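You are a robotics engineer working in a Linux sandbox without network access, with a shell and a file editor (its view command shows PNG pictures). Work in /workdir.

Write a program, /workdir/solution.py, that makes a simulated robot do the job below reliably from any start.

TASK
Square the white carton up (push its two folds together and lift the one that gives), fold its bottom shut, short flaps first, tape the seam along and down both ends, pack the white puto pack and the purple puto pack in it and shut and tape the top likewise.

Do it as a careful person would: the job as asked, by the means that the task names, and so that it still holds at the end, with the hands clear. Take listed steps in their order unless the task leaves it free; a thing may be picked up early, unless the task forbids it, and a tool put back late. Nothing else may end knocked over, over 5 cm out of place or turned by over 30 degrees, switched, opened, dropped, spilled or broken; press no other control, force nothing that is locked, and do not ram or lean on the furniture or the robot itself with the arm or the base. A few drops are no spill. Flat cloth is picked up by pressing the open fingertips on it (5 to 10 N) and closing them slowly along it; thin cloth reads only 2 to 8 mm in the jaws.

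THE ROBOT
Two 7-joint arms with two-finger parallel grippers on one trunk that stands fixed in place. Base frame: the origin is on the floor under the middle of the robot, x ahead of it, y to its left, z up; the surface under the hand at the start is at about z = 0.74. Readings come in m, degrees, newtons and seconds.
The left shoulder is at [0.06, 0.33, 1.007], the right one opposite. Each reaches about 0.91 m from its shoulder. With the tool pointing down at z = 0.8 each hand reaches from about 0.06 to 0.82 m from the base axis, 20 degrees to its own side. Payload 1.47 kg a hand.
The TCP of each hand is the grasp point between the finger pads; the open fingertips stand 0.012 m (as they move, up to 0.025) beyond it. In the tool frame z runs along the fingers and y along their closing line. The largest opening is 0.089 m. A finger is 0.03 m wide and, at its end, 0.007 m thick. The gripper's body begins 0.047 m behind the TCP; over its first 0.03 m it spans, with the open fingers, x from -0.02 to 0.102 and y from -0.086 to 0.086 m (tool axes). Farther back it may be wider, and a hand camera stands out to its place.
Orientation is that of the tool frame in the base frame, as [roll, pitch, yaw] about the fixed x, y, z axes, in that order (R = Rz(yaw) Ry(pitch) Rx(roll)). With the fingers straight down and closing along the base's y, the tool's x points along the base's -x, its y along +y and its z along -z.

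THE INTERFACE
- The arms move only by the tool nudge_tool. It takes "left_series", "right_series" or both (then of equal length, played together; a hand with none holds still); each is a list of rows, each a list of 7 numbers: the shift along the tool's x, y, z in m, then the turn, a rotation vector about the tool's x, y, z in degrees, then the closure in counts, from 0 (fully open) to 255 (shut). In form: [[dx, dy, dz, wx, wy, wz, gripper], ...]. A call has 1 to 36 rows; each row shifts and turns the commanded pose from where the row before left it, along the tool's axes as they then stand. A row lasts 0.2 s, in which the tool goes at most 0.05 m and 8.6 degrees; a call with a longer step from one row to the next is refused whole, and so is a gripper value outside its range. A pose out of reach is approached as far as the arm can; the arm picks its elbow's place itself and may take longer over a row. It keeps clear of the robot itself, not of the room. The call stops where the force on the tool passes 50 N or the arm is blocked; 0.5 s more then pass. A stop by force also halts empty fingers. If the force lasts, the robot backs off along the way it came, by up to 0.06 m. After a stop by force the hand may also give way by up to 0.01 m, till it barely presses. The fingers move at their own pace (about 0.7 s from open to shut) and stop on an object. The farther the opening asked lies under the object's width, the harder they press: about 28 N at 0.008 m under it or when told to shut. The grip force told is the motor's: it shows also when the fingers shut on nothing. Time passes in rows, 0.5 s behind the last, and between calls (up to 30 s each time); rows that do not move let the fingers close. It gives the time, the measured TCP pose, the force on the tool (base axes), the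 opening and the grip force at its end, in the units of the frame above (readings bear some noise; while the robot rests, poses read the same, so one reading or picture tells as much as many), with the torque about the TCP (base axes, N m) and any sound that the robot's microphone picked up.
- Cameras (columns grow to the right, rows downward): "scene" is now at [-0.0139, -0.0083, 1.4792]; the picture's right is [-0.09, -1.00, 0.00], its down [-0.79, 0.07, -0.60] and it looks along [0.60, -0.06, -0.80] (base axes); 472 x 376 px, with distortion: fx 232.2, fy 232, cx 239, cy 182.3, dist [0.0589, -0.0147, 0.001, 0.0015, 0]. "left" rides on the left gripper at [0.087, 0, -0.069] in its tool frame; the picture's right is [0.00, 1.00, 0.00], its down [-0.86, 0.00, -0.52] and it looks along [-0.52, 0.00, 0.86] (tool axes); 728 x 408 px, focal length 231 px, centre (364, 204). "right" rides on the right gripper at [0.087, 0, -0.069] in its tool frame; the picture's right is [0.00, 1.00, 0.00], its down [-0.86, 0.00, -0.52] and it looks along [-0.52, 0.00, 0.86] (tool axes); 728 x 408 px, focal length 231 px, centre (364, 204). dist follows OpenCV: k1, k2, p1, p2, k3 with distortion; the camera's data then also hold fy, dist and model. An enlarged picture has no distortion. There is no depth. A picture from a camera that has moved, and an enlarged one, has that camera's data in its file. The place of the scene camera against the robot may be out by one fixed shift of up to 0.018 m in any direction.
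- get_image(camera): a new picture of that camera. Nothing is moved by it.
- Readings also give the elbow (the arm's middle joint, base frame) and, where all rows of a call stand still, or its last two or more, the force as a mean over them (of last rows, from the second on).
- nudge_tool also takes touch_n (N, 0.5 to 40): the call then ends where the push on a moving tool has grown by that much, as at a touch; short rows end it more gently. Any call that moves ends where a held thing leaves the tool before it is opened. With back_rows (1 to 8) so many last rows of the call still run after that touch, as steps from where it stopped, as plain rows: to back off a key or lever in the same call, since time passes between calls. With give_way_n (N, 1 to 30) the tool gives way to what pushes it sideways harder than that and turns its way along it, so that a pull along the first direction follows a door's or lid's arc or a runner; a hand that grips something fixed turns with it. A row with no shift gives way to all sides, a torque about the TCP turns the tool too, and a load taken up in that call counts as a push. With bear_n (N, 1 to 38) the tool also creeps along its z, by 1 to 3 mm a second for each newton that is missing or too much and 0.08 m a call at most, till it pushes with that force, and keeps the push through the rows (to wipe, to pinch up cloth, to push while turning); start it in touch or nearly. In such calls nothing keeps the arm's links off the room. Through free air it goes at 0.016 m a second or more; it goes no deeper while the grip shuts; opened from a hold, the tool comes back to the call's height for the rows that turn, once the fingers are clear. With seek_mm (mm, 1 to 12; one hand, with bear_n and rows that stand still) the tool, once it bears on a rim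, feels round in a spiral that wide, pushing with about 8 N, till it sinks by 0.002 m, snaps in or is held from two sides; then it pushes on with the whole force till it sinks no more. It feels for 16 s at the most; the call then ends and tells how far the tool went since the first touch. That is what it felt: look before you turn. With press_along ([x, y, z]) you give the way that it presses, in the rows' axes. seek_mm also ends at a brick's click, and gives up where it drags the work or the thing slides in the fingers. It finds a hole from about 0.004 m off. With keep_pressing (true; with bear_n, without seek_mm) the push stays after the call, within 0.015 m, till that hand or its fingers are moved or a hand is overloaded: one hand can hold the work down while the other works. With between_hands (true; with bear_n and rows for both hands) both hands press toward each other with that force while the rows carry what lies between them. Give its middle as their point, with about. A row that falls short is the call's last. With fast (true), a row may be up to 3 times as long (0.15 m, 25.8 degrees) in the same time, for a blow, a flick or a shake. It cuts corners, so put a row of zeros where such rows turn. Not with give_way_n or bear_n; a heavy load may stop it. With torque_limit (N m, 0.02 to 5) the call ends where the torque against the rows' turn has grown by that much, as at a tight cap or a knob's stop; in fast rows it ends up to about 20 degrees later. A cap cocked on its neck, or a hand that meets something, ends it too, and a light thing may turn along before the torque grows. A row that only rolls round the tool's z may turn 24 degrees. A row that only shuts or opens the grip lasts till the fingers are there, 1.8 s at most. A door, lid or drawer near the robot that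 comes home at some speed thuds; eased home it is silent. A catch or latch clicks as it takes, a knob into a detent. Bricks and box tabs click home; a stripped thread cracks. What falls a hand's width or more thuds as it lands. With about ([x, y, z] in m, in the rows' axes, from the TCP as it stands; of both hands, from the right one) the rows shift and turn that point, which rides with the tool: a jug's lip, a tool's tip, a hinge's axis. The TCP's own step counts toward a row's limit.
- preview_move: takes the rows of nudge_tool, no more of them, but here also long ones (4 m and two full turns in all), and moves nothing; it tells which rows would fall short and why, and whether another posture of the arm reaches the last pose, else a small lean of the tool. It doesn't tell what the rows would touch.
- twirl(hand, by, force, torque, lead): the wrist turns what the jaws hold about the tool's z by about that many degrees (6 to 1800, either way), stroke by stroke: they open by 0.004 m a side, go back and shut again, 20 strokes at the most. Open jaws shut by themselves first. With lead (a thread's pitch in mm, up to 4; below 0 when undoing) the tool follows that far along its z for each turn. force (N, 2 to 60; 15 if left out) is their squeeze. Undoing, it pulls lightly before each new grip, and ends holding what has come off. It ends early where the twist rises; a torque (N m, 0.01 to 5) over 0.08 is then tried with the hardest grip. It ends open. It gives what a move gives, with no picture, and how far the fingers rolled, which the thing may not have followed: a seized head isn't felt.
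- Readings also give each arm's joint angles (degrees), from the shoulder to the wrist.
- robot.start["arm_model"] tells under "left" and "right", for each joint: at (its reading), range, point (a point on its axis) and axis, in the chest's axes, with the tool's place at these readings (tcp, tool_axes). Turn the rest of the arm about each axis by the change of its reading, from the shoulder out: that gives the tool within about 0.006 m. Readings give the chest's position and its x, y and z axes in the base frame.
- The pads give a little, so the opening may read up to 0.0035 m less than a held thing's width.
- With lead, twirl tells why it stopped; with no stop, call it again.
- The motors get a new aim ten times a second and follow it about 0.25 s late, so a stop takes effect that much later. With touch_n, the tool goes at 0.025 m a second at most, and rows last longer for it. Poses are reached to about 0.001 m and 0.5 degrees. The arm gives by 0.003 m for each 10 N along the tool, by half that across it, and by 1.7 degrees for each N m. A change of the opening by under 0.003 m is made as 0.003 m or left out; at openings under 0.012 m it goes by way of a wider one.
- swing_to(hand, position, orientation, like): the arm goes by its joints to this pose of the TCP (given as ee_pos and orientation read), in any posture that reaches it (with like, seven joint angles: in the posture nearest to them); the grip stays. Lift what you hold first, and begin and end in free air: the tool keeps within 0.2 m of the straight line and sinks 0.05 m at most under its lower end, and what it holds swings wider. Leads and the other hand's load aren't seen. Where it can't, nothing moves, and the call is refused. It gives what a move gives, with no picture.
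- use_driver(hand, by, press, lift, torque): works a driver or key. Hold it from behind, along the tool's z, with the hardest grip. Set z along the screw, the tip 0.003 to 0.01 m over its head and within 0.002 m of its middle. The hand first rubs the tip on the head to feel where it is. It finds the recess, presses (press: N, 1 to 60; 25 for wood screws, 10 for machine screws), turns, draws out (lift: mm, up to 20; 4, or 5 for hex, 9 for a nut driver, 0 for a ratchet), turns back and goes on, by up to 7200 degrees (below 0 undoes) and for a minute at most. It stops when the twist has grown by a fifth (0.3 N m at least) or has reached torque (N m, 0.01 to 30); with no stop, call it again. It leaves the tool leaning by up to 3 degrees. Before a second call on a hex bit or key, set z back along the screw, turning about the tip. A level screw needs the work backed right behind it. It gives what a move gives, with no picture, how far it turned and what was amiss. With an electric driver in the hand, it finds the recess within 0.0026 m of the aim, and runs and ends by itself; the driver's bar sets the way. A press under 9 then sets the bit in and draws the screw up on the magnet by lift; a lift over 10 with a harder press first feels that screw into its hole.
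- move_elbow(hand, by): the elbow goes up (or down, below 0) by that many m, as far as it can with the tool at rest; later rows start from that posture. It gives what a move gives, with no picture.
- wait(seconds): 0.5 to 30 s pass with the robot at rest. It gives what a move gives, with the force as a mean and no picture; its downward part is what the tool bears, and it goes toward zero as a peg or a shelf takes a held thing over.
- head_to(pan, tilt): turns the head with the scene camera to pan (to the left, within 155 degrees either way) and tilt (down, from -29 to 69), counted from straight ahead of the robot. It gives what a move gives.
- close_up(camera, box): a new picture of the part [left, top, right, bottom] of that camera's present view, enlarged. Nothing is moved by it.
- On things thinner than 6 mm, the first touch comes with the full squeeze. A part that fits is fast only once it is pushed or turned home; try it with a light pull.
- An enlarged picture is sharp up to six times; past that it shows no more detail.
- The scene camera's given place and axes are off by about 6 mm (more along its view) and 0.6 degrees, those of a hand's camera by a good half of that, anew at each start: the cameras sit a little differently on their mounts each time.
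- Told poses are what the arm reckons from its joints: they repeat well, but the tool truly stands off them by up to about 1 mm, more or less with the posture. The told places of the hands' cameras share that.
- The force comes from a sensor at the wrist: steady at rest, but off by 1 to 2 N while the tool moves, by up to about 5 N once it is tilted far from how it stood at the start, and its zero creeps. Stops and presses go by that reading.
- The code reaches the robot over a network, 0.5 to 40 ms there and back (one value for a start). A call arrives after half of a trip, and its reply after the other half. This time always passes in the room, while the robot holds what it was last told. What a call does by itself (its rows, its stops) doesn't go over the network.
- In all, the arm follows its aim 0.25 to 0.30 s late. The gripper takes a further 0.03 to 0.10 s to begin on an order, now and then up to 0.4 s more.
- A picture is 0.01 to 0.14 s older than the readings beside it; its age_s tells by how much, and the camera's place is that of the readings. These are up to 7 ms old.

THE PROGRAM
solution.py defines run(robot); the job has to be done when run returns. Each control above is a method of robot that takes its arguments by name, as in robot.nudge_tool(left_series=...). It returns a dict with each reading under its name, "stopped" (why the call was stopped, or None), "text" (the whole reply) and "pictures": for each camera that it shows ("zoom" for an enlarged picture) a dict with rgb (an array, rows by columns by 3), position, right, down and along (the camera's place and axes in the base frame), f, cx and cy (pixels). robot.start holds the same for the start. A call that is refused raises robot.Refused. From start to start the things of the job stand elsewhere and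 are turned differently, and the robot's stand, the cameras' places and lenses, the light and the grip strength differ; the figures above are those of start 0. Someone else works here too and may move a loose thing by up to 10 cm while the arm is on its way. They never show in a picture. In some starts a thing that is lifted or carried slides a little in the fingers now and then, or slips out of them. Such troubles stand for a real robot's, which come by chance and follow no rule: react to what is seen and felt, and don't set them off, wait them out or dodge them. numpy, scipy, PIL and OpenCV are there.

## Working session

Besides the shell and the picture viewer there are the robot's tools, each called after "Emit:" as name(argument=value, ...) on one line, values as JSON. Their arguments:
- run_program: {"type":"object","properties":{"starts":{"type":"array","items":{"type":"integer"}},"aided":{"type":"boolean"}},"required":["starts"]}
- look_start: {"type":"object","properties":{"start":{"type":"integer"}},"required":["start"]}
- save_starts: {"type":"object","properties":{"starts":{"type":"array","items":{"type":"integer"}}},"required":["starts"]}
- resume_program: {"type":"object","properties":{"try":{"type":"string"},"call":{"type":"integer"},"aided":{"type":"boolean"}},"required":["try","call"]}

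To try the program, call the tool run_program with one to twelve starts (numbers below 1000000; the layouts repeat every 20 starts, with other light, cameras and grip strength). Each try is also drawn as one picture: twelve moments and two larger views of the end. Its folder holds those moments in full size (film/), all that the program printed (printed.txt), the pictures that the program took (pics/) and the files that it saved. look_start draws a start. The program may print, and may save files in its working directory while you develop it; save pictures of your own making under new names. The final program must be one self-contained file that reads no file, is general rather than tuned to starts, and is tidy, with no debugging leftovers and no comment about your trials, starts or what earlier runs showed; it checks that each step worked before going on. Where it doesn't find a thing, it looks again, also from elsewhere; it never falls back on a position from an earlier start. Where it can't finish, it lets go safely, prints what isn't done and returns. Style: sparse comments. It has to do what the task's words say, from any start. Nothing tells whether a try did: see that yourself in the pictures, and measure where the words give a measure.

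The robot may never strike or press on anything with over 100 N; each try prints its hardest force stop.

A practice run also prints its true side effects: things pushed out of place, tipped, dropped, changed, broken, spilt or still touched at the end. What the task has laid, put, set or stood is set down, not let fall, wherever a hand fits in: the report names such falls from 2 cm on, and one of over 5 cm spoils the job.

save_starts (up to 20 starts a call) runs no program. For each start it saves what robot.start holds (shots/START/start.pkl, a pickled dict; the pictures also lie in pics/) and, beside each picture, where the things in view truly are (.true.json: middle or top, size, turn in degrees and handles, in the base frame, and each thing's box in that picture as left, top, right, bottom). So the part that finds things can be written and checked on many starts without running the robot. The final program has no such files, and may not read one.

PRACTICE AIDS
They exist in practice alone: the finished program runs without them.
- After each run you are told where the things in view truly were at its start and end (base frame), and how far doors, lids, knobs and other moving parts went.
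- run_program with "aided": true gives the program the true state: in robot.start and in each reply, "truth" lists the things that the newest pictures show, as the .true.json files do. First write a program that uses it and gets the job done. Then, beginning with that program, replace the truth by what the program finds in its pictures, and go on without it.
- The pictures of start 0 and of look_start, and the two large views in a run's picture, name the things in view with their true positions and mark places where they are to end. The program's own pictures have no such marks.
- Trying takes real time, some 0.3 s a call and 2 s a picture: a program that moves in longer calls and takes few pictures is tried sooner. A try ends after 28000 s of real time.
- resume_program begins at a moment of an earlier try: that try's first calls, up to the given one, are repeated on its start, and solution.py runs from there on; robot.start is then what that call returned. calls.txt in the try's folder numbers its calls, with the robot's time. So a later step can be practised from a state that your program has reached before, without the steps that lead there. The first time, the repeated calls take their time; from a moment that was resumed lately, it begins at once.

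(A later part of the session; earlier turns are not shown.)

```bash
cd /workdir && wc -l solution.py dev/src/*.py && cat dev/exp.py && cat dev/build.sh
```

```text
  1495 solution.py
   326 dev/src/a_motion.py
   200 dev/src/b_eyes.py
   162 dev/src/b_see.py
    74 dev/src/b_truth.py
   723 dev/src/c_job.py
    81 dev/src/d_log.py
  3061 total


run = guarded(run)
#!/bin/bash
# build.sh: solution.py for practice (with logging and dev/exp.py); build.sh final: without them
cd /workdir; S=dev/src; cat $S/a_motion.py $S/b_see.py $S/b_eyes.py $S/c_job.py > solution.py
[ "$1" = final ] || cat $S/d_log.py dev/exp.py >> solution.py; python3 -m py_compile solution.py
```

```bash
cd /workdir && cat dev/src/a_motion.py
```

```text
import itertools
import re

import cv2
import numpy as np
from scipy import ndimage
from scipy.spatial.transform import Rotation

X, Y, Z = np.eye(3)
HANDS = ("left", "right")
SIDE = {"left": 1, "right": -1}
TABLE = 0.74
OPENING = 0.0887
ELBOW_BOUND = -0.54           # the right elbow stays left of this, off the wall
TIP = 0.0245                  # shut fingertips beyond the TCP
CAMERA = np.array([0.09, 0, -0.08])


class Trouble(Exception):
    """A step did not come out as it should."""


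class OutOfReach(Trouble):
    """No posture of the arm suits a move, so that it wasn't begun."""


def vec(*a):
    return np.array(a, float)


def unit(a):
    return a / np.linalg.norm(a)


def cos(deg):
    return np.cos(np.radians(deg))


def sin(deg):
    return np.sin(np.radians(deg))


def turn(axis, deg):
    return Rotation.from_rotvec(unit(axis) * np.radians(deg)).as_matrix()


def heading(deg):
    return vec(cos(deg), sin(deg), 0)


def wrap(deg, period=360):
    return (deg + period / 2) % period - period / 2


def frame(z, x):
    z = unit(z)
    x = unit(x - z * (x @ z))
    return np.column_stack([x, np.cross(z, x), z])


def rotvec(R):
    return Rotation.from_matrix(R).as_rotvec()


def closure(gap):
    return int(round(255 * (1 - gap / OPENING)))


class Arm:
    """Kinematics of one arm, to choose postures that last through a move."""

    def __init__(self, model, chest):
        self.zero = np.radians(model["at"])
        self.limits = np.radians(model["range"])
        self.points = np.array(model["point"]) + chest
        self.axes = np.array([unit(np.array(a, float)) for a in model["axis"]])
        self.tcp = np.array(model["tcp"]) + chest
        self.tool = np.array(model["tool_axes"]).T

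    def chain(self, q):
        turns = Rotation.from_rotvec(self.axes * (q - self.zero)[:, None]).as_matrix()
        R, t, points, axes = np.eye(3), np.zeros(3), [], []
        for r, point, axis in zip(turns, self.points, self.axes):
            points.append(R @ point + t)
            axes.append(R @ axis)
            t, R = t + R @ (point - r @ point), R @ r
        return R @ self.tcp + t, R @ self.tool, np.array(points), np.array(axes)

    def step(self, q, p, R, elbow=Z):
        at, tool, points, axes = self.chain(q)
        J = np.vstack([np.cross(axes, at - points).T, 0.3 * axes.T])
        miss = np.r_[p - at, 0.3 * rotvec(R @ tool.T)]
        size = np.linalg.norm(miss)
        dq = J.T @ np.linalg.solve(J @ J.T + 1e-4 * np.eye(6), miss * min(1, 0.1 / (size + 1e-9)))
        idle = np.linalg.svd(J)[2][-1]
        rise = idle[:3] @ np.cross(axes[:3], points[3] - points[:3]) @ elbow
        return dq, size, idle * np.clip(3 * rise, -0.1, 0.1)

    def solve(self, q, p, R, elbow):
        """A posture near q for the pose, with the elbow drawn that way."""
        for i in range(50):
            dq, miss, drift = self.step(q, p, R, elbow)
            q = np.clip(q + dq + drift * (i < 42), *self.limits.T)
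        return q if miss < 0.002 else None

    def room(self, q):
        """Degrees to the nearest joint limit; less with a straight wrist or the elbow near wall or mast."""
        limit = np.degrees(np.minimum(q - self.limits[:, 0], self.limits[:, 1] - q)).min()
        x, y, _ = self.chain(q)[2][3]
        return min(limit, 8 + abs(np.degrees(q[5])), 500 * (y - ELBOW_BOUND), 500 * (np.hypot(x + 0.08, y) - 0.1))

    def sweep(self, q0, q1):
        """How far to the right the hand or the elbow gets in a swing between two postures."""
        chains = [self.chain(q) for q in np.linspace(q0, q1, 12)[1:-1]]
        return min(y for p, R, joints, _ in chains for _, y, _ in (p + 0.02 * R[:, 2], p + R @ CAMERA, joints[3])) - 0.03

    def follow(self, q, poses):
        """The posture after these poses, and the least room on the way."""
        p0, R0 = self.chain(q)[:2]
        margin = 90.0
        for p, R, *_ in poses:
            w = rotvec(R @ R0.T)
            n = 1 + int(max(np.linalg.norm(p - p0) / 0.04, np.linalg.norm(w) / 0.15))
            for s in np.arange(1, n + 1) / n:
                for _ in range(3):
                    dq, miss, _ = self.step(q, p0 + s * (p - p0), Rotation.from_rotvec(s * w).as_matrix() @ R0)
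                    q = q + dq
                margin = min(margin, self.room(q) if miss < 0.003 else -90)
            if margin < 0:
                break
            p0, R0 = p, R
        return q, margin


class Hands:
    """Moves the tools through poses (position, axes[, closure]) of the base frame."""

    def __init__(self, robot):
        self.robot, self.now = robot, robot.start
        chest = vec(*robot.start["chest position"])
        self.arms = {h: Arm(robot.start["arm_model"][h], chest) for h in HANDS}
        self.aim = {h: self.pose(h) for h in HANDS}
        self.grip = {h: max(0, closure(self.gap(h))) for h in HANDS}
        self.zero = {h: vec(*self.now[h + "_wrist_force"]) for h in HANDS}
        self.load = dict.fromkeys(HANDS)
        self.wall = -0.6

    def pose(self, h):
        R = Rotation.from_euler("xyz", self.now[h + "_orientation"], degrees=True).as_matrix()
        return vec(*self.now[h + "_ee_pos"]), R

    def force(self, h):
        return vec(*self.now[h + "_wrist_force"]) - self.zero[h]

    def tare(self, *hands):
        for h in hands:
            self.zero[h] = vec(*self.now[h + "_wrist_force"])

    def heard(self, sound):
        return any(line.startswith("heard") and sound in line for line in self.now["text"].splitlines())

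    def gap(self, h):
        return self.now[h + "_finger_gap"]

    def joints(self, h):
        return np.radians(self.now[h + "_joint angles"])

    def wait(self, seconds):
        self.now = self.robot.wait(seconds=seconds)

    def rows(self, paths, step, twist):
        rows, stages, at = {h: [] for h in paths}, [], dict(self.aim)
        for number, stage in enumerate(zip(*paths.values())):
            legs, n = {}, 1
            for h, (p, R, *grip) in zip(paths, stage):
                self.grip[h] = grip[0] if grip else self.grip[h]
                p0, R0 = at[h]
                legs[h], at[h] = (R0, p - p0, rotvec(R0.T @ R)), (p, R)
                n = max(n, np.linalg.norm(p - p0) / step, np.degrees(np.linalg.norm(legs[h][2])) / twist)
            n = int(np.ceil(n - 1e-6))
            stages += [number] * n
            for h, (R0, shift, w) in legs.items():
                for i in range(n):
                    R = R0 @ Rotation.from_rotvec(w * i / n).as_matrix()
                    rows[h].append([*(R.T @ shift / n).tolist(), *np.degrees(w / n).tolist(), self.grip[h]])
        return rows, stages, at

    def move(self, paths, step=0.03, twist=7.0, touch=None):
        """Plays the hands' paths together. Returns whether a touch of that force ended them."""
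        if "right" in paths:
            self.mind_wall(paths["right"])
        rows, stages, end = self.rows(paths, step, twist)
        began = {h: (self.aim[h][0], np.linalg.norm(self.force(h))) for h in paths}
        size = int(np.ceil(len(stages) / np.ceil(len(stages) / 36)))
        for i in range(0, len(stages), size):
            series = {h + "_series": r[i:i + size] for h, r in rows.items()}
            self.now = self.robot.nudge_tool(**series, **({"touch_n": touch} if touch else {}))
            stopped, short = self.now["stopped"], "out of reach" in self.now["text"]
            if stopped or short:
                break
        self.aim = {**end, **{h: self.pose(h) for h in paths if stopped or short}}
        if stopped and touch and "as much as was asked" in stopped:
            return True
        lost = re.search(r"row (\d+) \((\w+) hand\): the held thing left", stopped or "")
        if lost and not self.load[lost[2]]:
            # Fingers that merely bear on the carton count as holding it.
            h, stage = lost[2], stages[min(i + int(lost[1]), len(stages)) - 1]
            if h not in paths:
                aim, self.aim[h] = self.aim[h], self.pose(h)
                self.go(h, aim)
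            return self.move({h: path[stage:] for h, path in paths.items()}, step, twist, touch)
        if stopped or short:
            raise Trouble(stopped or "an arm fell short of its aim")
        for h, (start, load) in began.items():
            if max(load, np.linalg.norm(self.force(h))) < 3:
                self.trim(h, end[h][0] - start)
        return False

    def mind_wall(self, path):
        arm, q = self.arms["right"], self.joints("right")
        before, after = (arm.chain(posture)[2][3:5, 1].min() for posture in (q, arm.follow(q, path)[0]))
        if after < min(self.wall + 0.07, ELBOW_BOUND, before - 0.01):
            raise Trouble("the right arm would meet the wall")

    def trim(self, h, way):
        """Rows are relative, so a miss after a long free move shows how the aim is really turned."""
        (p, R), at = self.aim[h], self.pose(h)[0]
        if np.linalg.norm(way) > 0.06 and np.linalg.norm(at - p) > 0.0012:
            self.aim[h] = at, Rotation.from_rotvec(np.cross(way, at - p) / (way @ way + 0.02)).as_matrix() @ R

    def go(self, h, *path, **how):
        return self.move({h: path}, **how)

    def shift(self, shifts, **how):
        return self.move({h: [(self.aim[h][0] + d, self.aim[h][1])] for h, d in shifts.items()}, **how)

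    def bear(self, h, way, force, give):
        """Presses on until the tool pushes that way with the force; it gives by about so many mm per N."""
        for _ in range(10):
            lack = force + self.force(h) @ way
            if lack < 1.5:
                return
            self.shift({h: way * min(lack * give / 1000, 0.004)}, step=0.003)
        raise Trouble(f"the {h} hand finds nothing to bear on")

    def close(self, h, grip):
        self.go(h, (*self.aim[h], grip))

    def swing(self, h, p, R, q, halve=True):
        """Changes to the posture by the joints: further left if the wall is near, in halves if need be."""
        arm, start = self.arms[h], self.aim[h][0]
        lack = self.wall + 0.03 - arm.sweep(self.joints(h), q)
        if lack > 0 and max(p[1], start[1]) < -0.3:
            aside = (lack + 0.02) * Y
            self.shift({h: aside})
            self.swing(h, p + aside, R, arm.follow(q, [(p + aside, R)])[0], halve)
            return self.go(h, (p, R))
        angles = Rotation.from_matrix(R).as_euler("xyz", degrees=True)
        try:
            self.now = self.robot.swing_to(hand=h, position=p.tolist(), orientation=angles.tolist(),
                                           like=np.degrees(q).tolist())
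        except self.robot.Refused as why:
            halfway = (self.joints(h) + q) / 2
            at, axes = arm.chain(halfway)[:2]
            if not halve or np.linalg.norm(at - (start + p) / 2) > 0.25:
                raise Trouble(f"the {h} arm can't swing there: {why}")
            self.swing(h, vec(*at[:2], max(at[2], min(p[2], start[2]))), axes, halfway, False)
            return self.swing(h, p, R, q, False)
        if self.now["stopped"] or np.linalg.norm(self.pose(h)[0] - p) > 0.01:
            self.aim[h] = self.pose(h)
            raise Trouble(self.now["stopped"] or f"the {h} arm's swing fell short")
        self.aim[h] = (p, R)
        rise = arm.chain(q)[2][3, 2] - self.now[h + "_elbow"][2]
        if abs(rise) > 0.025:
            self.now = self.robot.move_elbow(hand=h, by=rise)

    def adopt(self, h, posture, *poses, elbow=np.zeros(3)):
        """Swings to the last pose so that going back through them leads to that posture at the first."""
        q = self.arms[h].solve(np.radians(posture), *poses[0][:2], elbow)
        if q is None:
            raise OutOfReach(f"out of the {h} arm's reach")
        self.swing(h, *poses[-1][:2], self.arms[h].follow(q, poses)[0])

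    def posture(self, h, path):
        """A posture at the path's start, elbow high, from which the arm can follow all of it."""
        arm, best = self.arms[h], (0, None)
        for aside, roll in itertools.product((0, 20, -20, 40, -40), (0, -110, 110)):
            q = arm.solve(np.radians([0, 0, 0, 110, 0, 70, roll]), *path[0][:2], cos(aside) * Z + sin(aside) * Y)
            margin = -90 if q is None else arm.follow(q, path)[1]
            if margin > best[0] + 2:
                best = (margin, q)
            if best[0] > 18:
                break
        if best[1] is None:
            raise OutOfReach(f"out of the {h} arm's reach")
        return best

    def easiest(self, h, paths):
        """The number of the first path that the arm follows with ease, or else of the best."""
        margins = []
        for path in paths:
            try:
                margins.append(self.posture(h, path)[0])
            except OutOfReach:
                margins.append(0)
            if margins[-1] > 10:
                break
        return int(np.argmax(margins))

    def travel(self, paths):
        """Goes through free air to the start of each path: straight if the posture stays good."""
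        straight = {}
        for h, path in paths.items():
            arm, (margin, q) = self.arms[h], self.posture(h, path)
            reached, room = arm.follow(self.joints(h), path[:1])
            room = min(room, arm.follow(reached, path)[1])
            drop = arm.chain(q)[2][3, 2] - arm.chain(reached)[2][3, 2]
            half_turn = np.linalg.norm(rotvec(path[0][1] @ self.aim[h][1].T)) > 2.9
            if room < min(15, margin - 3) or drop > 0.02 or half_turn:
                self.swing(h, *path[0][:2], q)
            p, R, *grip = path[0]
            if not (np.allclose(p, self.aim[h][0]) and np.allclose(R, self.aim[h][1]) and grip in ([], [self.grip[h]])):
                straight[h] = path[:1]
        if straight:
            self.move(straight, step=0.04, twist=8.0)
        self.tare(*paths)
```

```bash
cd /workdir && cat dev/src/b_see.py dev/src/b_eyes.py
```

```text
# ---- pictures

WOOD = vec(0.25, 0.24)                    # hues as (ln R/G, ln G/B)
HUES = np.array([(0.03, 0.06), (0.75, 0.09), (0.75, 0.09), (0.41, 0.62), (0.32, -0.5), (0.14, 0.5)])
CARD, HUB, RED, AMBER, PURPLE, YELLOW, LIGHT, OTHER = range(8)


class View:
    """A camera's picture as maps: how much each pixel is of each hue, and how light."""

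    def __init__(self, picture, shift=0):
        self.origin = vec(*picture["position"]) + shift
        self.axes = np.array([picture["right"], picture["down"], picture["along"]], float)
        self.lens = picture["f"], picture.get("fy", picture["f"]), picture["cx"], picture["cy"]
        self.distortion = picture.get("dist", (0, 0))[:2]
        log = np.log(cv2.GaussianBlur(np.float32(picture["rgb"]), (0, 0), 0.8) + 6)
        a, b = log[..., 0] - log[..., 1] - WOOD[0], log[..., 1] - log[..., 2] - WOOD[1]
        lit = np.clip(2 * (log.max(2) - 3), 0, 1)
        self.maps = [np.float32(lit * np.clip(np.minimum(a * u + b * v, 1) - abs(a * v - b * u), 0, 1))
                     for u, v in (HUES - WOOD) / ((HUES - WOOD) ** 2).sum(1, keepdims=True)] + [log[..., 1]]
        self.reddish = a - b > 0.2
        self.maps[YELLOW] = np.minimum(2 * cv2.GaussianBlur(self.maps[YELLOW], (0, 0), 2), 1)

    def read(self, layer, points, shifts=np.zeros((1, 3))):
        """The map at the points (columns) under each shift (rows); NaN outside the picture."""
        x, y, z = np.float32(self.axes @ shifts.T)[:, :, None] + np.float32(self.axes @ (points - self.origin).T)[:, None]
        z = np.maximum(z, 0.01)
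        x, y = x / z, y / z
        (fx, fy, cx, cy), (k1, k2) = self.lens, self.distortion
        r2 = np.minimum(x * x + y * y, 3)
        bulge = 1 + k1 * r2 + k2 * r2 * r2
        return cv2.remap(self.maps[layer], np.float32(cx + fx * bulge * x), np.float32(cy + fy * bulge * y),
                         cv2.INTER_LINEAR, borderValue=np.nan)

    def contrast(self, line):
        """How clearly an edge or a streak shows along a straight line of points."""
        away = line[0] - self.origin
        across = unit(np.cross(line[-1] - line[0], away)) * max(0.003, 1.2 * np.linalg.norm(away) / self.lens[0])
        light = self.read(LIGHT, line, np.outer((1, -1, 0), across))
        return abs(np.nan_to_num(np.tanh(6 * (light - np.roll(light, 1, 0)))).mean(1)).max()

    def rays(self, pixels):
        return np.c_[(pixels - self.lens[2:]) / self.lens[:2], np.ones(len(pixels))] @ self.axes

    def red_patch(self):
        """The point of the table under something broad and red; None if there is nothing like it."""
        pixels = np.argwhere(ndimage.binary_opening(self.maps[RED] > 0.1, np.ones((7, 7))))[:, ::-1]
        if len(pixels) < 300:
            return None
        ray = np.median(self.rays(pixels), 0)
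        return self.origin + ray * (TABLE + 0.05 - self.origin[2]) / ray[2] - 0.05 * Z

    def hub(self, normal):
        """The middle of the gun's red hub if it faces that way, and by how much it is then out of round."""
        outlines = cv2.findContours(np.uint8(self.reddish), cv2.RETR_EXTERNAL, cv2.CHAIN_APPROX_NONE)[0]
        rim = max(outlines, key=lambda o: cv2.contourArea(o) ** 2 / len(o) ** 2, default=np.zeros((0, 1, 2)))[:, 0]
        rim = rim[rim[:, 1] > 1]
        if len(rim) < 150:
            return None, np.inf
        rays, plane = self.rays(rim), frame(normal, self.axes[0])
        flat = (rays / -(rays @ normal)[:, None]) @ plane[:, :2]
        middle = np.linalg.lstsq(np.c_[2 * flat, np.ones(len(flat))], (flat ** 2).sum(1), rcond=None)[0][:2]
        radii = np.linalg.norm(flat - middle, axis=1)
        return self.origin + 0.038 / radii.mean() * plane @ vec(*middle, -1), radii.std() / radii.mean()


class Prism:
    """A convex outline (anticlockwise) drawn out from low to high, as a part of a thing's shape."""

    def __init__(self, hue, outline, low, high, axes=np.eye(3), origin=np.zeros(3)):
        foot, top = (origin + np.c_[outline, np.full(len(outline), z)] @ axes.T for z in (low, high))
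        sides = np.cross(np.roll(foot, -1, 0) - foot, axes[:, 2])
        self.hue = hue
        self.normals = np.vstack([sides / np.linalg.norm(sides, axis=1, keepdims=True), -axes[:, 2], axes[:, 2]])
        self.bounds = (self.normals * np.vstack([foot, foot[0], top[0]])).sum(1)
        self.edges = np.vstack([foot, top, foot]), np.vstack([np.roll(foot, -1, 0), np.roll(top, -1, 0), top])

    def cast(self, eye, rays):
        """How far along each ray it is met, and its normal there."""
        facing = rays @ self.normals.T + 1e-12
        reach = (self.bounds - self.normals @ eye) / facing
        entry = np.where(facing < 0, reach, 0)
        met = entry.max(1) < np.where(facing > 0, reach, np.inf).min(1)
        return np.where(met, entry.max(1), np.inf), self.normals[entry.argmax(1)]


def oblong(x0, x1, y0, y1):
    return np.array([(x0, y0), (x1, y0), (x1, y1), (x0, y1)])


def disc(x, y, radius, corners=16):
    return vec(x, y) + radius * np.array([heading(360 * i / corners)[:2] for i in range(corners)])


class Probes:
    """Pairs of points astride the edges of a shape as a camera sees it, with the hues that they should show."""

    def __init__(self, shape, eye, astride, spacing):
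        starts, ends = (np.vstack([part.edges[i] for part in shape]) for i in (0, 1))
        counts = np.int32(np.cumsum(np.linalg.norm(ends - starts, axis=1)) / spacing)
        counts = np.diff(np.r_[0, counts])
        edge = np.repeat(np.arange(len(counts)), counts)
        points = starts[edge] + np.concatenate([(np.arange(n) + 0.5) / max(n, 1) for n in counts])[:, None] * (ends - starts)[edge]
        across = np.cross((ends - starts)[edge], points - eye)
        across *= astride / np.linalg.norm(across, axis=1, keepdims=True)
        one = np.vstack([points + across, points - across])
        other = np.roll(one, len(points), 0)
        depths, normals = map(np.array, zip(*(part.cast(eye, one - eye) for part in shape)))
        first, depth = depths.argmin(0), depths.min(0)
        hue = np.where(depth < np.inf, np.array([part.hue for part in shape])[first], OTHER)
        normal = normals[first, np.arange(len(one))]
        border = hue != np.roll(hue, len(points))
        crease = ((normal * np.roll(normal, len(points), 0)).sum(1) < 0.9) | (np.roll(depth, len(points)) > depth + 0.04)
        self.borders = [(h, one[border & (hue == h)], other[border & (hue == h)]) for h in set(hue[border]) - {OTHER}]
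        self.fills = [(h, one[~border & (hue == h)][::4]) for h in set(hue[~border]) - {OTHER}]
        marked = (border | crease) & (hue != OTHER)
        self.marks = one[marked], other[marked]

    def score(self, view, R, shifts, shading):
        """How well the picture shows them when turned by R and shifted, from 0 to about 1."""
        read = lambda layer, points: view.read(layer, points @ R.T, shifts)
        if not self.borders:
            return 0.0
        fit = np.prod([np.maximum(np.nan_to_num(np.tanh(1.5 * (read(h, inner) - read(h, outer)))).mean(1), 0) + 0.01
                       for h, inner, outer in self.borders], 0) ** (1 / len(self.borders))
        if shading:
            steps = np.tanh(5 * abs(read(LIGHT, self.marks[0]) - read(LIGHT, self.marks[1])))
            fit = (1 - shading) * fit + shading * np.nan_to_num(steps).mean(1)
        if self.fills:
            fit = fit * np.nan_to_num(np.hstack([read(h, points) for h, points in self.fills]), nan=0.7).mean(1)
        return fit


def match(shape, views, at, yaw, reach, swivel, stance=np.eye(3), shading=0.0):
    """The best (score, place, yaw) of a shape that slides and swivels around the given ones."""
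    ticks = np.linspace(-reach, reach, 2 * int(np.clip(reach / 0.01, 4, 15)) + 1)
    pitch = ticks[1] - ticks[0]
    shifts = at + np.array([(x, y, 0) for x in ticks for y in ticks])
    yaws = yaw + np.linspace(-swivel, swivel, 2 * int(np.clip(swivel / 6, 3, 30)) + 1)
    scores = np.zeros((len(yaws), len(shifts)))
    for view in views:
        astride = max(0.9 * pitch, 1.5 * np.linalg.norm(view.origin - at) / view.lens[0])
        for i, angle in enumerate(yaws):
            R = turn(Z, angle) @ stance
            if i == 0 or swivel > 10:
                middle = R if swivel > 10 else turn(Z, yaw) @ stance
                probes = Probes(shape, middle.T @ (view.origin - at), astride, 3 * astride)
            scores[i] += probes.score(view, R, shifts, shading) / len(views)
    weights = np.maximum(scores - 0.9 * scores.max(), 0) ** 2
    i, j = np.unravel_index(scores.argmax(), scores.shape)
    weights *= (abs(np.arange(len(yaws)) - i) < 3)[:, None] & (np.linalg.norm(shifts - shifts[j], axis=1) < 2.5 * pitch)
    weights[i, j] += 1e-9
    return scores[i, j], weights.sum(0) @ shifts / weights.sum(), weights.sum(1) @ yaws / weights.sum()


def refine(shape, view, at, yaw, stance=np.eye(3)):
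    fit = 0, at, yaw
    for reach, swivel, shading in ((0.028, 9, 0.1), (0.01, 4, 0.3), (0.004, 1.5, 0.5)):
        fit = match(shape, [view], *fit[1:], reach, swivel, stance, shading)
    return fit


# ---- the things

PACKS, GUN = ("white pack", "purple pack"), "tape gun"
FORWARD = frame(-Z, X)                    # tool down, its camera on the far side
HELD = turn(Y, -46.5) @ FORWARD           # the tool on the gun, whose tail then bears on the palm
ROLLER = vec(0.1415, -0.0505, 0.030)      # in the gun's frame: x to the nose, z off its plate
HANDLE, BUTT, ROLL = vec(-0.058, -0.017, 0.0294), vec(-0.128, -0.017, 0.03), vec(0.035, 0.011, 0.051)
LYING = ("right way up", "over")
OPEN, SHUT = (0, 0, 0, 0), (90, 90, 90, 90)


def gun_shape(plate):
    outline = np.array([(-0.041, -0.032), (0.144, -0.058), (0.148, -0.04), (0.06, 0.024), (-0.041, 0.024)])
    return [Prism(RED, oblong(-0.152, -0.026, -0.028, -0.006), 0.014, 0.044), Prism(plate, outline, 0, 0.003),
            Prism(AMBER, disc(*ROLL[:2], 0.055, 20), 0.005, 0.05), Prism(HUB, disc(*ROLL[:2], 0.038, 20), 0.004, 0.051)]


def pack_shape(hue):
    buns = (-0.072, -0.024, 0.024, 0.072)
    return ([Prism(CARD, oblong(-0.099, 0.099, -0.029, 0.029), 0, 0.015)]
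            + [Prism(hue, disc(x, 0, 0.023, 10), 0.02, 0.024) for x in buns]
            + [Prism(YELLOW, disc(x, 0, 0.008, 6), 0.039, 0.04) for x in buns if hue == CARD])


# How each loose thing may lie: its shape, its axes and the height of its origin.
STANCES = {"white pack": {"right way up": (pack_shape(CARD), np.eye(3), 0)},
           "purple pack": {"right way up": (pack_shape(PURPLE), np.eye(3), 0)},
           GUN: {"right way up": (gun_shape(OTHER), np.eye(3), 0),
                 "over": (gun_shape(CARD), turn(X, 180), 0.056),
                 "on roll and butt": (gun_shape(OTHER), turn(Y, -22) @ turn(X, -90), 0.052),
                 "on roll and nose": (gun_shape(OTHER), turn(Y, 50) @ turn(X, -90), 0.089),
                 "on nose and butt": (gun_shape(OTHER), turn(Y, -7) @ turn(X, 90), 0.046)}}


class Place:
    """Where and how a loose thing lies."""

    def __init__(self, centre, yaw, stance="right way up", score=1.0, view=None):
        self.centre, self.yaw, self.stance = vec(centre[0], centre[1], TABLE), yaw, stance
        self.score, self.view = score, view

    def near(self, other, distance):
        return np.linalg.norm(self.centre - other.centre) < distance

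    def of_gun(self, point):
        """Where a point of the gun's frame is, keeping its height."""
        lying = STANCES[GUN][self.stance][1] @ point
        return self.centre + turn(Z, self.yaw) @ vec(*lying[:2], point[2])


class Box(Place):
    """The carton, with the angles of its front flaps (near, right, far, left when on top) and back flaps."""

    HEIGHTS = {"flat": 0.004, "lying": 0.078, "inverted": 0.1255, "upright": 0.0515}

    def __init__(self, centre, yaw, stance, flaps=OPEN, back=0):
        super().__init__(centre, yaw, stance)
        self.flaps, self.back = flaps, back
        self.far, self.left = heading(yaw), heading(yaw + 90)
        self.height = self.HEIGHTS[stance]
        self.top = self.centre + (self.height + 0.05) * Z
        self.face = self.top + 0.0015 * Z

    def at(self, centre, yaw):
        return Box(centre, yaw, self.stance, self.flaps, self.back)

    def folded(self, flaps):
        return Box(self.centre, self.yaw, self.stance, flaps, self.back)

    def shape(self):
        axis, across = (-X, Z) if self.stance in ("flat", "lying") else (Z, X)
        skew = 2 if self.stance == "flat" else 90
        rise, middle = 0.153 * (sin(skew) * across - cos(skew) * Y), self.height * Z
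        corners = [middle + side * 0.1115 * Y + level * rise / 2 for side, level in ((1, -1), (-1, -1), (-1, 1), (1, 1))]
        panels = []
        for a, b, angle in zip(corners, np.roll(corners, -1, 0), self.flaps):
            along, half, centre = unit(b - a), np.linalg.norm(b - a) / 2, (a + b) / 2
            inward = np.cross(along, axis) * np.sign(np.cross(along, axis) @ (middle - a))
            hinge = (0.05 if half > 0.1 else 0.047) * axis
            for origin, way, length, width in (
                    (centre - 0.05 * axis, axis, 0.1, half),
                    (centre + hinge, cos(angle) * axis + sin(angle) * inward, 0.0755, half - 0.002),
                    (centre - hinge, sin(self.back) * inward - cos(self.back) * axis, 0.0755, half - 0.002)):
                panels.append(Prism(CARD, oblong(0, length, -width, width), -0.0015, 0.0015,
                                    np.column_stack([way, along, np.cross(way, along)]), origin))
        return panels


class Eyes:
    """Finds the things in pictures and judges the work on the carton."""

    def __init__(self, robot):
        self.robot = robot
        self.scene_shift, self.bias = np.zeros(3), np.zeros(3)

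    def view(self, camera):
        return View(self.robot.get_image(camera=camera)["pictures"][camera], self.scene_shift * (camera == "scene"))

    def thing(self, name, camera, around, wide=False):
        """A pack within 0.15 m of that point (or twice that), the gun wherever it shows; None if it isn't seen."""
        view = self.view(camera)
        if name == GUN:
            around, wide = view.red_patch(), False
            if around is None:
                return None
        best = Place(around, 0, score=0)
        for offset in [(0, 0)] + wide * list(itertools.product((-0.14, 0.14), repeat=2)):
            for stance, (shape, axes, height) in STANCES[name].items():
                fit = match(shape, [view], around + vec(*offset, height), 0, 0.15, 180 if name == GUN else 90, axes)
                _, rough, way = match(shape, [view], *fit[1:], 0.06, 10, axes)
                # A pack also looks like itself when it is one bun out.
                for out in (0,) if name == GUN else (0, -0.048, 0.048):
                    score, at, yaw = refine(shape, view, rough + out * heading(way), way, axes)
                    if score > best.score:
                        best = Place(at, wrap(yaw), stance, score, view)
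            if best.score > 0.42:
                break
        return best if best.score > 0.11 else None

    @staticmethod
    def table_end(gun):
        """How far the table goes to the right of the gun."""
        ys = gun.centre[1] - np.arange(0.08, 0.35, 0.004)
        line = np.array([(gun.centre[0], y, TABLE) for y in ys])
        grey = np.nan_to_num(gun.view.read(CARD, line, np.outer(np.linspace(0, 0.15, 9), X))).mean(0) > 0.3
        return ys[grey.argmax() if grey.any() else -1]

    def search(self, box):
        """Roughly where the carton is, looked for over the whole width of the table."""
        views = [self.view(camera) for camera in ("left", "right", "scene")]
        _, at, yaw = max((match(box.shape(), views, vec(0.47, y, TABLE), 0, 0.25, 90) for y in (-0.3, 0.1)), key=lambda fit: fit[0])
        return box.at(at, yaw)

    def carton(self, *guesses):
        """The guess that the carton is most like, at the place where it is seen; None if it isn't."""
        self.views = [self.view(camera) for camera in ("left", "right", "scene")]
        fits = []
        for box in guesses:
            _, at, yaw = match(box.shape(), self.views, box.centre, box.yaw, 0.15, 36)
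            scores, places, yaws = zip(*(refine(box.shape(), view, at, yaw) for view in self.views))
            fits.append((np.mean(scores) * np.exp(-np.linalg.norm(places[0] - places[1]) / 0.03), box, places, yaws))
        score, box, places, yaws = max(fits, key=lambda fit: fit[0])
        if score < 0.11:
            return None
        centre = (places[0] + places[1]) / 2 - self.bias
        for view, place in zip(self.views, places):
            view.origin += centre - place
        self.scene_shift = np.clip(self.scene_shift + centre - places[2], -0.035, 0.035)
        return box.at(centre, (yaws[0] + yaws[1]) / 2)

    def moved(self, box):
        views = [self.view(camera) for camera in ("left", "right", "scene")]
        score, at, _ = match(box.shape(), views, box.centre, box.yaw, 0.12, 18)
        return np.linalg.norm(at - box.centre) > 0.02 and score > 1.4 * match(box.shape(), views, box.centre, box.yaw, 0.01, 2)[0]

    def reversed(self, flat):
        """Whether the slots between the flat carton's upper flaps lie right of its middle."""
        line = flat.centre + 0.006 * Z + np.outer(np.r_[-0.12:-0.055:14j, 0.055:0.12:14j], flat.far)

        def darkness(side):
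            shifts = np.outer(0.035 * side + np.linspace(-0.012, 0.012, 25), flat.left)
            light = [np.nan_to_num(view.read(LIGHT, line, shifts)).mean(1) for view in self.views[:2]]
            return (np.median(light, 1) - np.min(light, 1)).sum()

        return darkness(-1) > 2 * darkness(1)

    def flap(self, box, out):
        """The angle at which the free edge of the flap on that side shows best."""
        half, width, low = (0.0765, 0.1, 0) if abs(out @ box.far) > 0.5 else (0.1115, 0.06, 0.003)
        hinge = box.top + half * out - low * Z + np.outer(np.linspace(-width, width, 20), np.cross(Z, out))
        return max(range(-20, 101, 5),
                   key=lambda a: sum(view.contrast(hinge + 0.0755 * (cos(a) * Z - sin(a) * out)) for view in self.views))

    def taped(self, box):
        """Whether tape covers the seam and runs down both ends."""
        astride = np.outer((-0.008, 0.008), box.far)
        for view, out in zip(self.views, (box.left, -box.left)):
            seam = box.face + np.outer(np.linspace(0, 0.1, 20), out)
            tail = box.face + 0.113 * out - np.outer(np.linspace(0.015, 0.035, 10), Z)
            if min((view.read(AMBER, line, astride) > 0.25).mean() for line in (seam, tail)) < 0.85:
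                return False
        return True

    def inside(self, name, box, side):
        """Whether the left camera sees the pack's buns along that wall of the carton."""
        line = box.centre + 0.04 * Z + np.outer(np.linspace(-0.09, 0.09, 46), box.left)
        shifts = np.outer(side * np.linspace(0.015, 0.06, 16), box.far)
        hue, least = (PURPLE, 0.3) if name == "purple pack" else (YELLOW, 0.05)
        return np.nan_to_num(self.view("left").read(hue, line, shifts)).mean(1).max() > least

    def held_gun(self, p, R):
        """The tool's axes in the frame of the gun that it holds, and the hub's place in the tool's frame."""
        view = self.view("right")
        axes = min((turn(Y, pitch) @ HELD for pitch in np.arange(-30, 30, 0.5)), key=lambda a: view.hub(R @ a[2])[1])
        hub, miss = view.hub(R @ axes[2])
        if miss > 0.03:
            raise Trouble("the tape gun isn't seen in the hand")
        return axes, R.T @ (hub - p)
```

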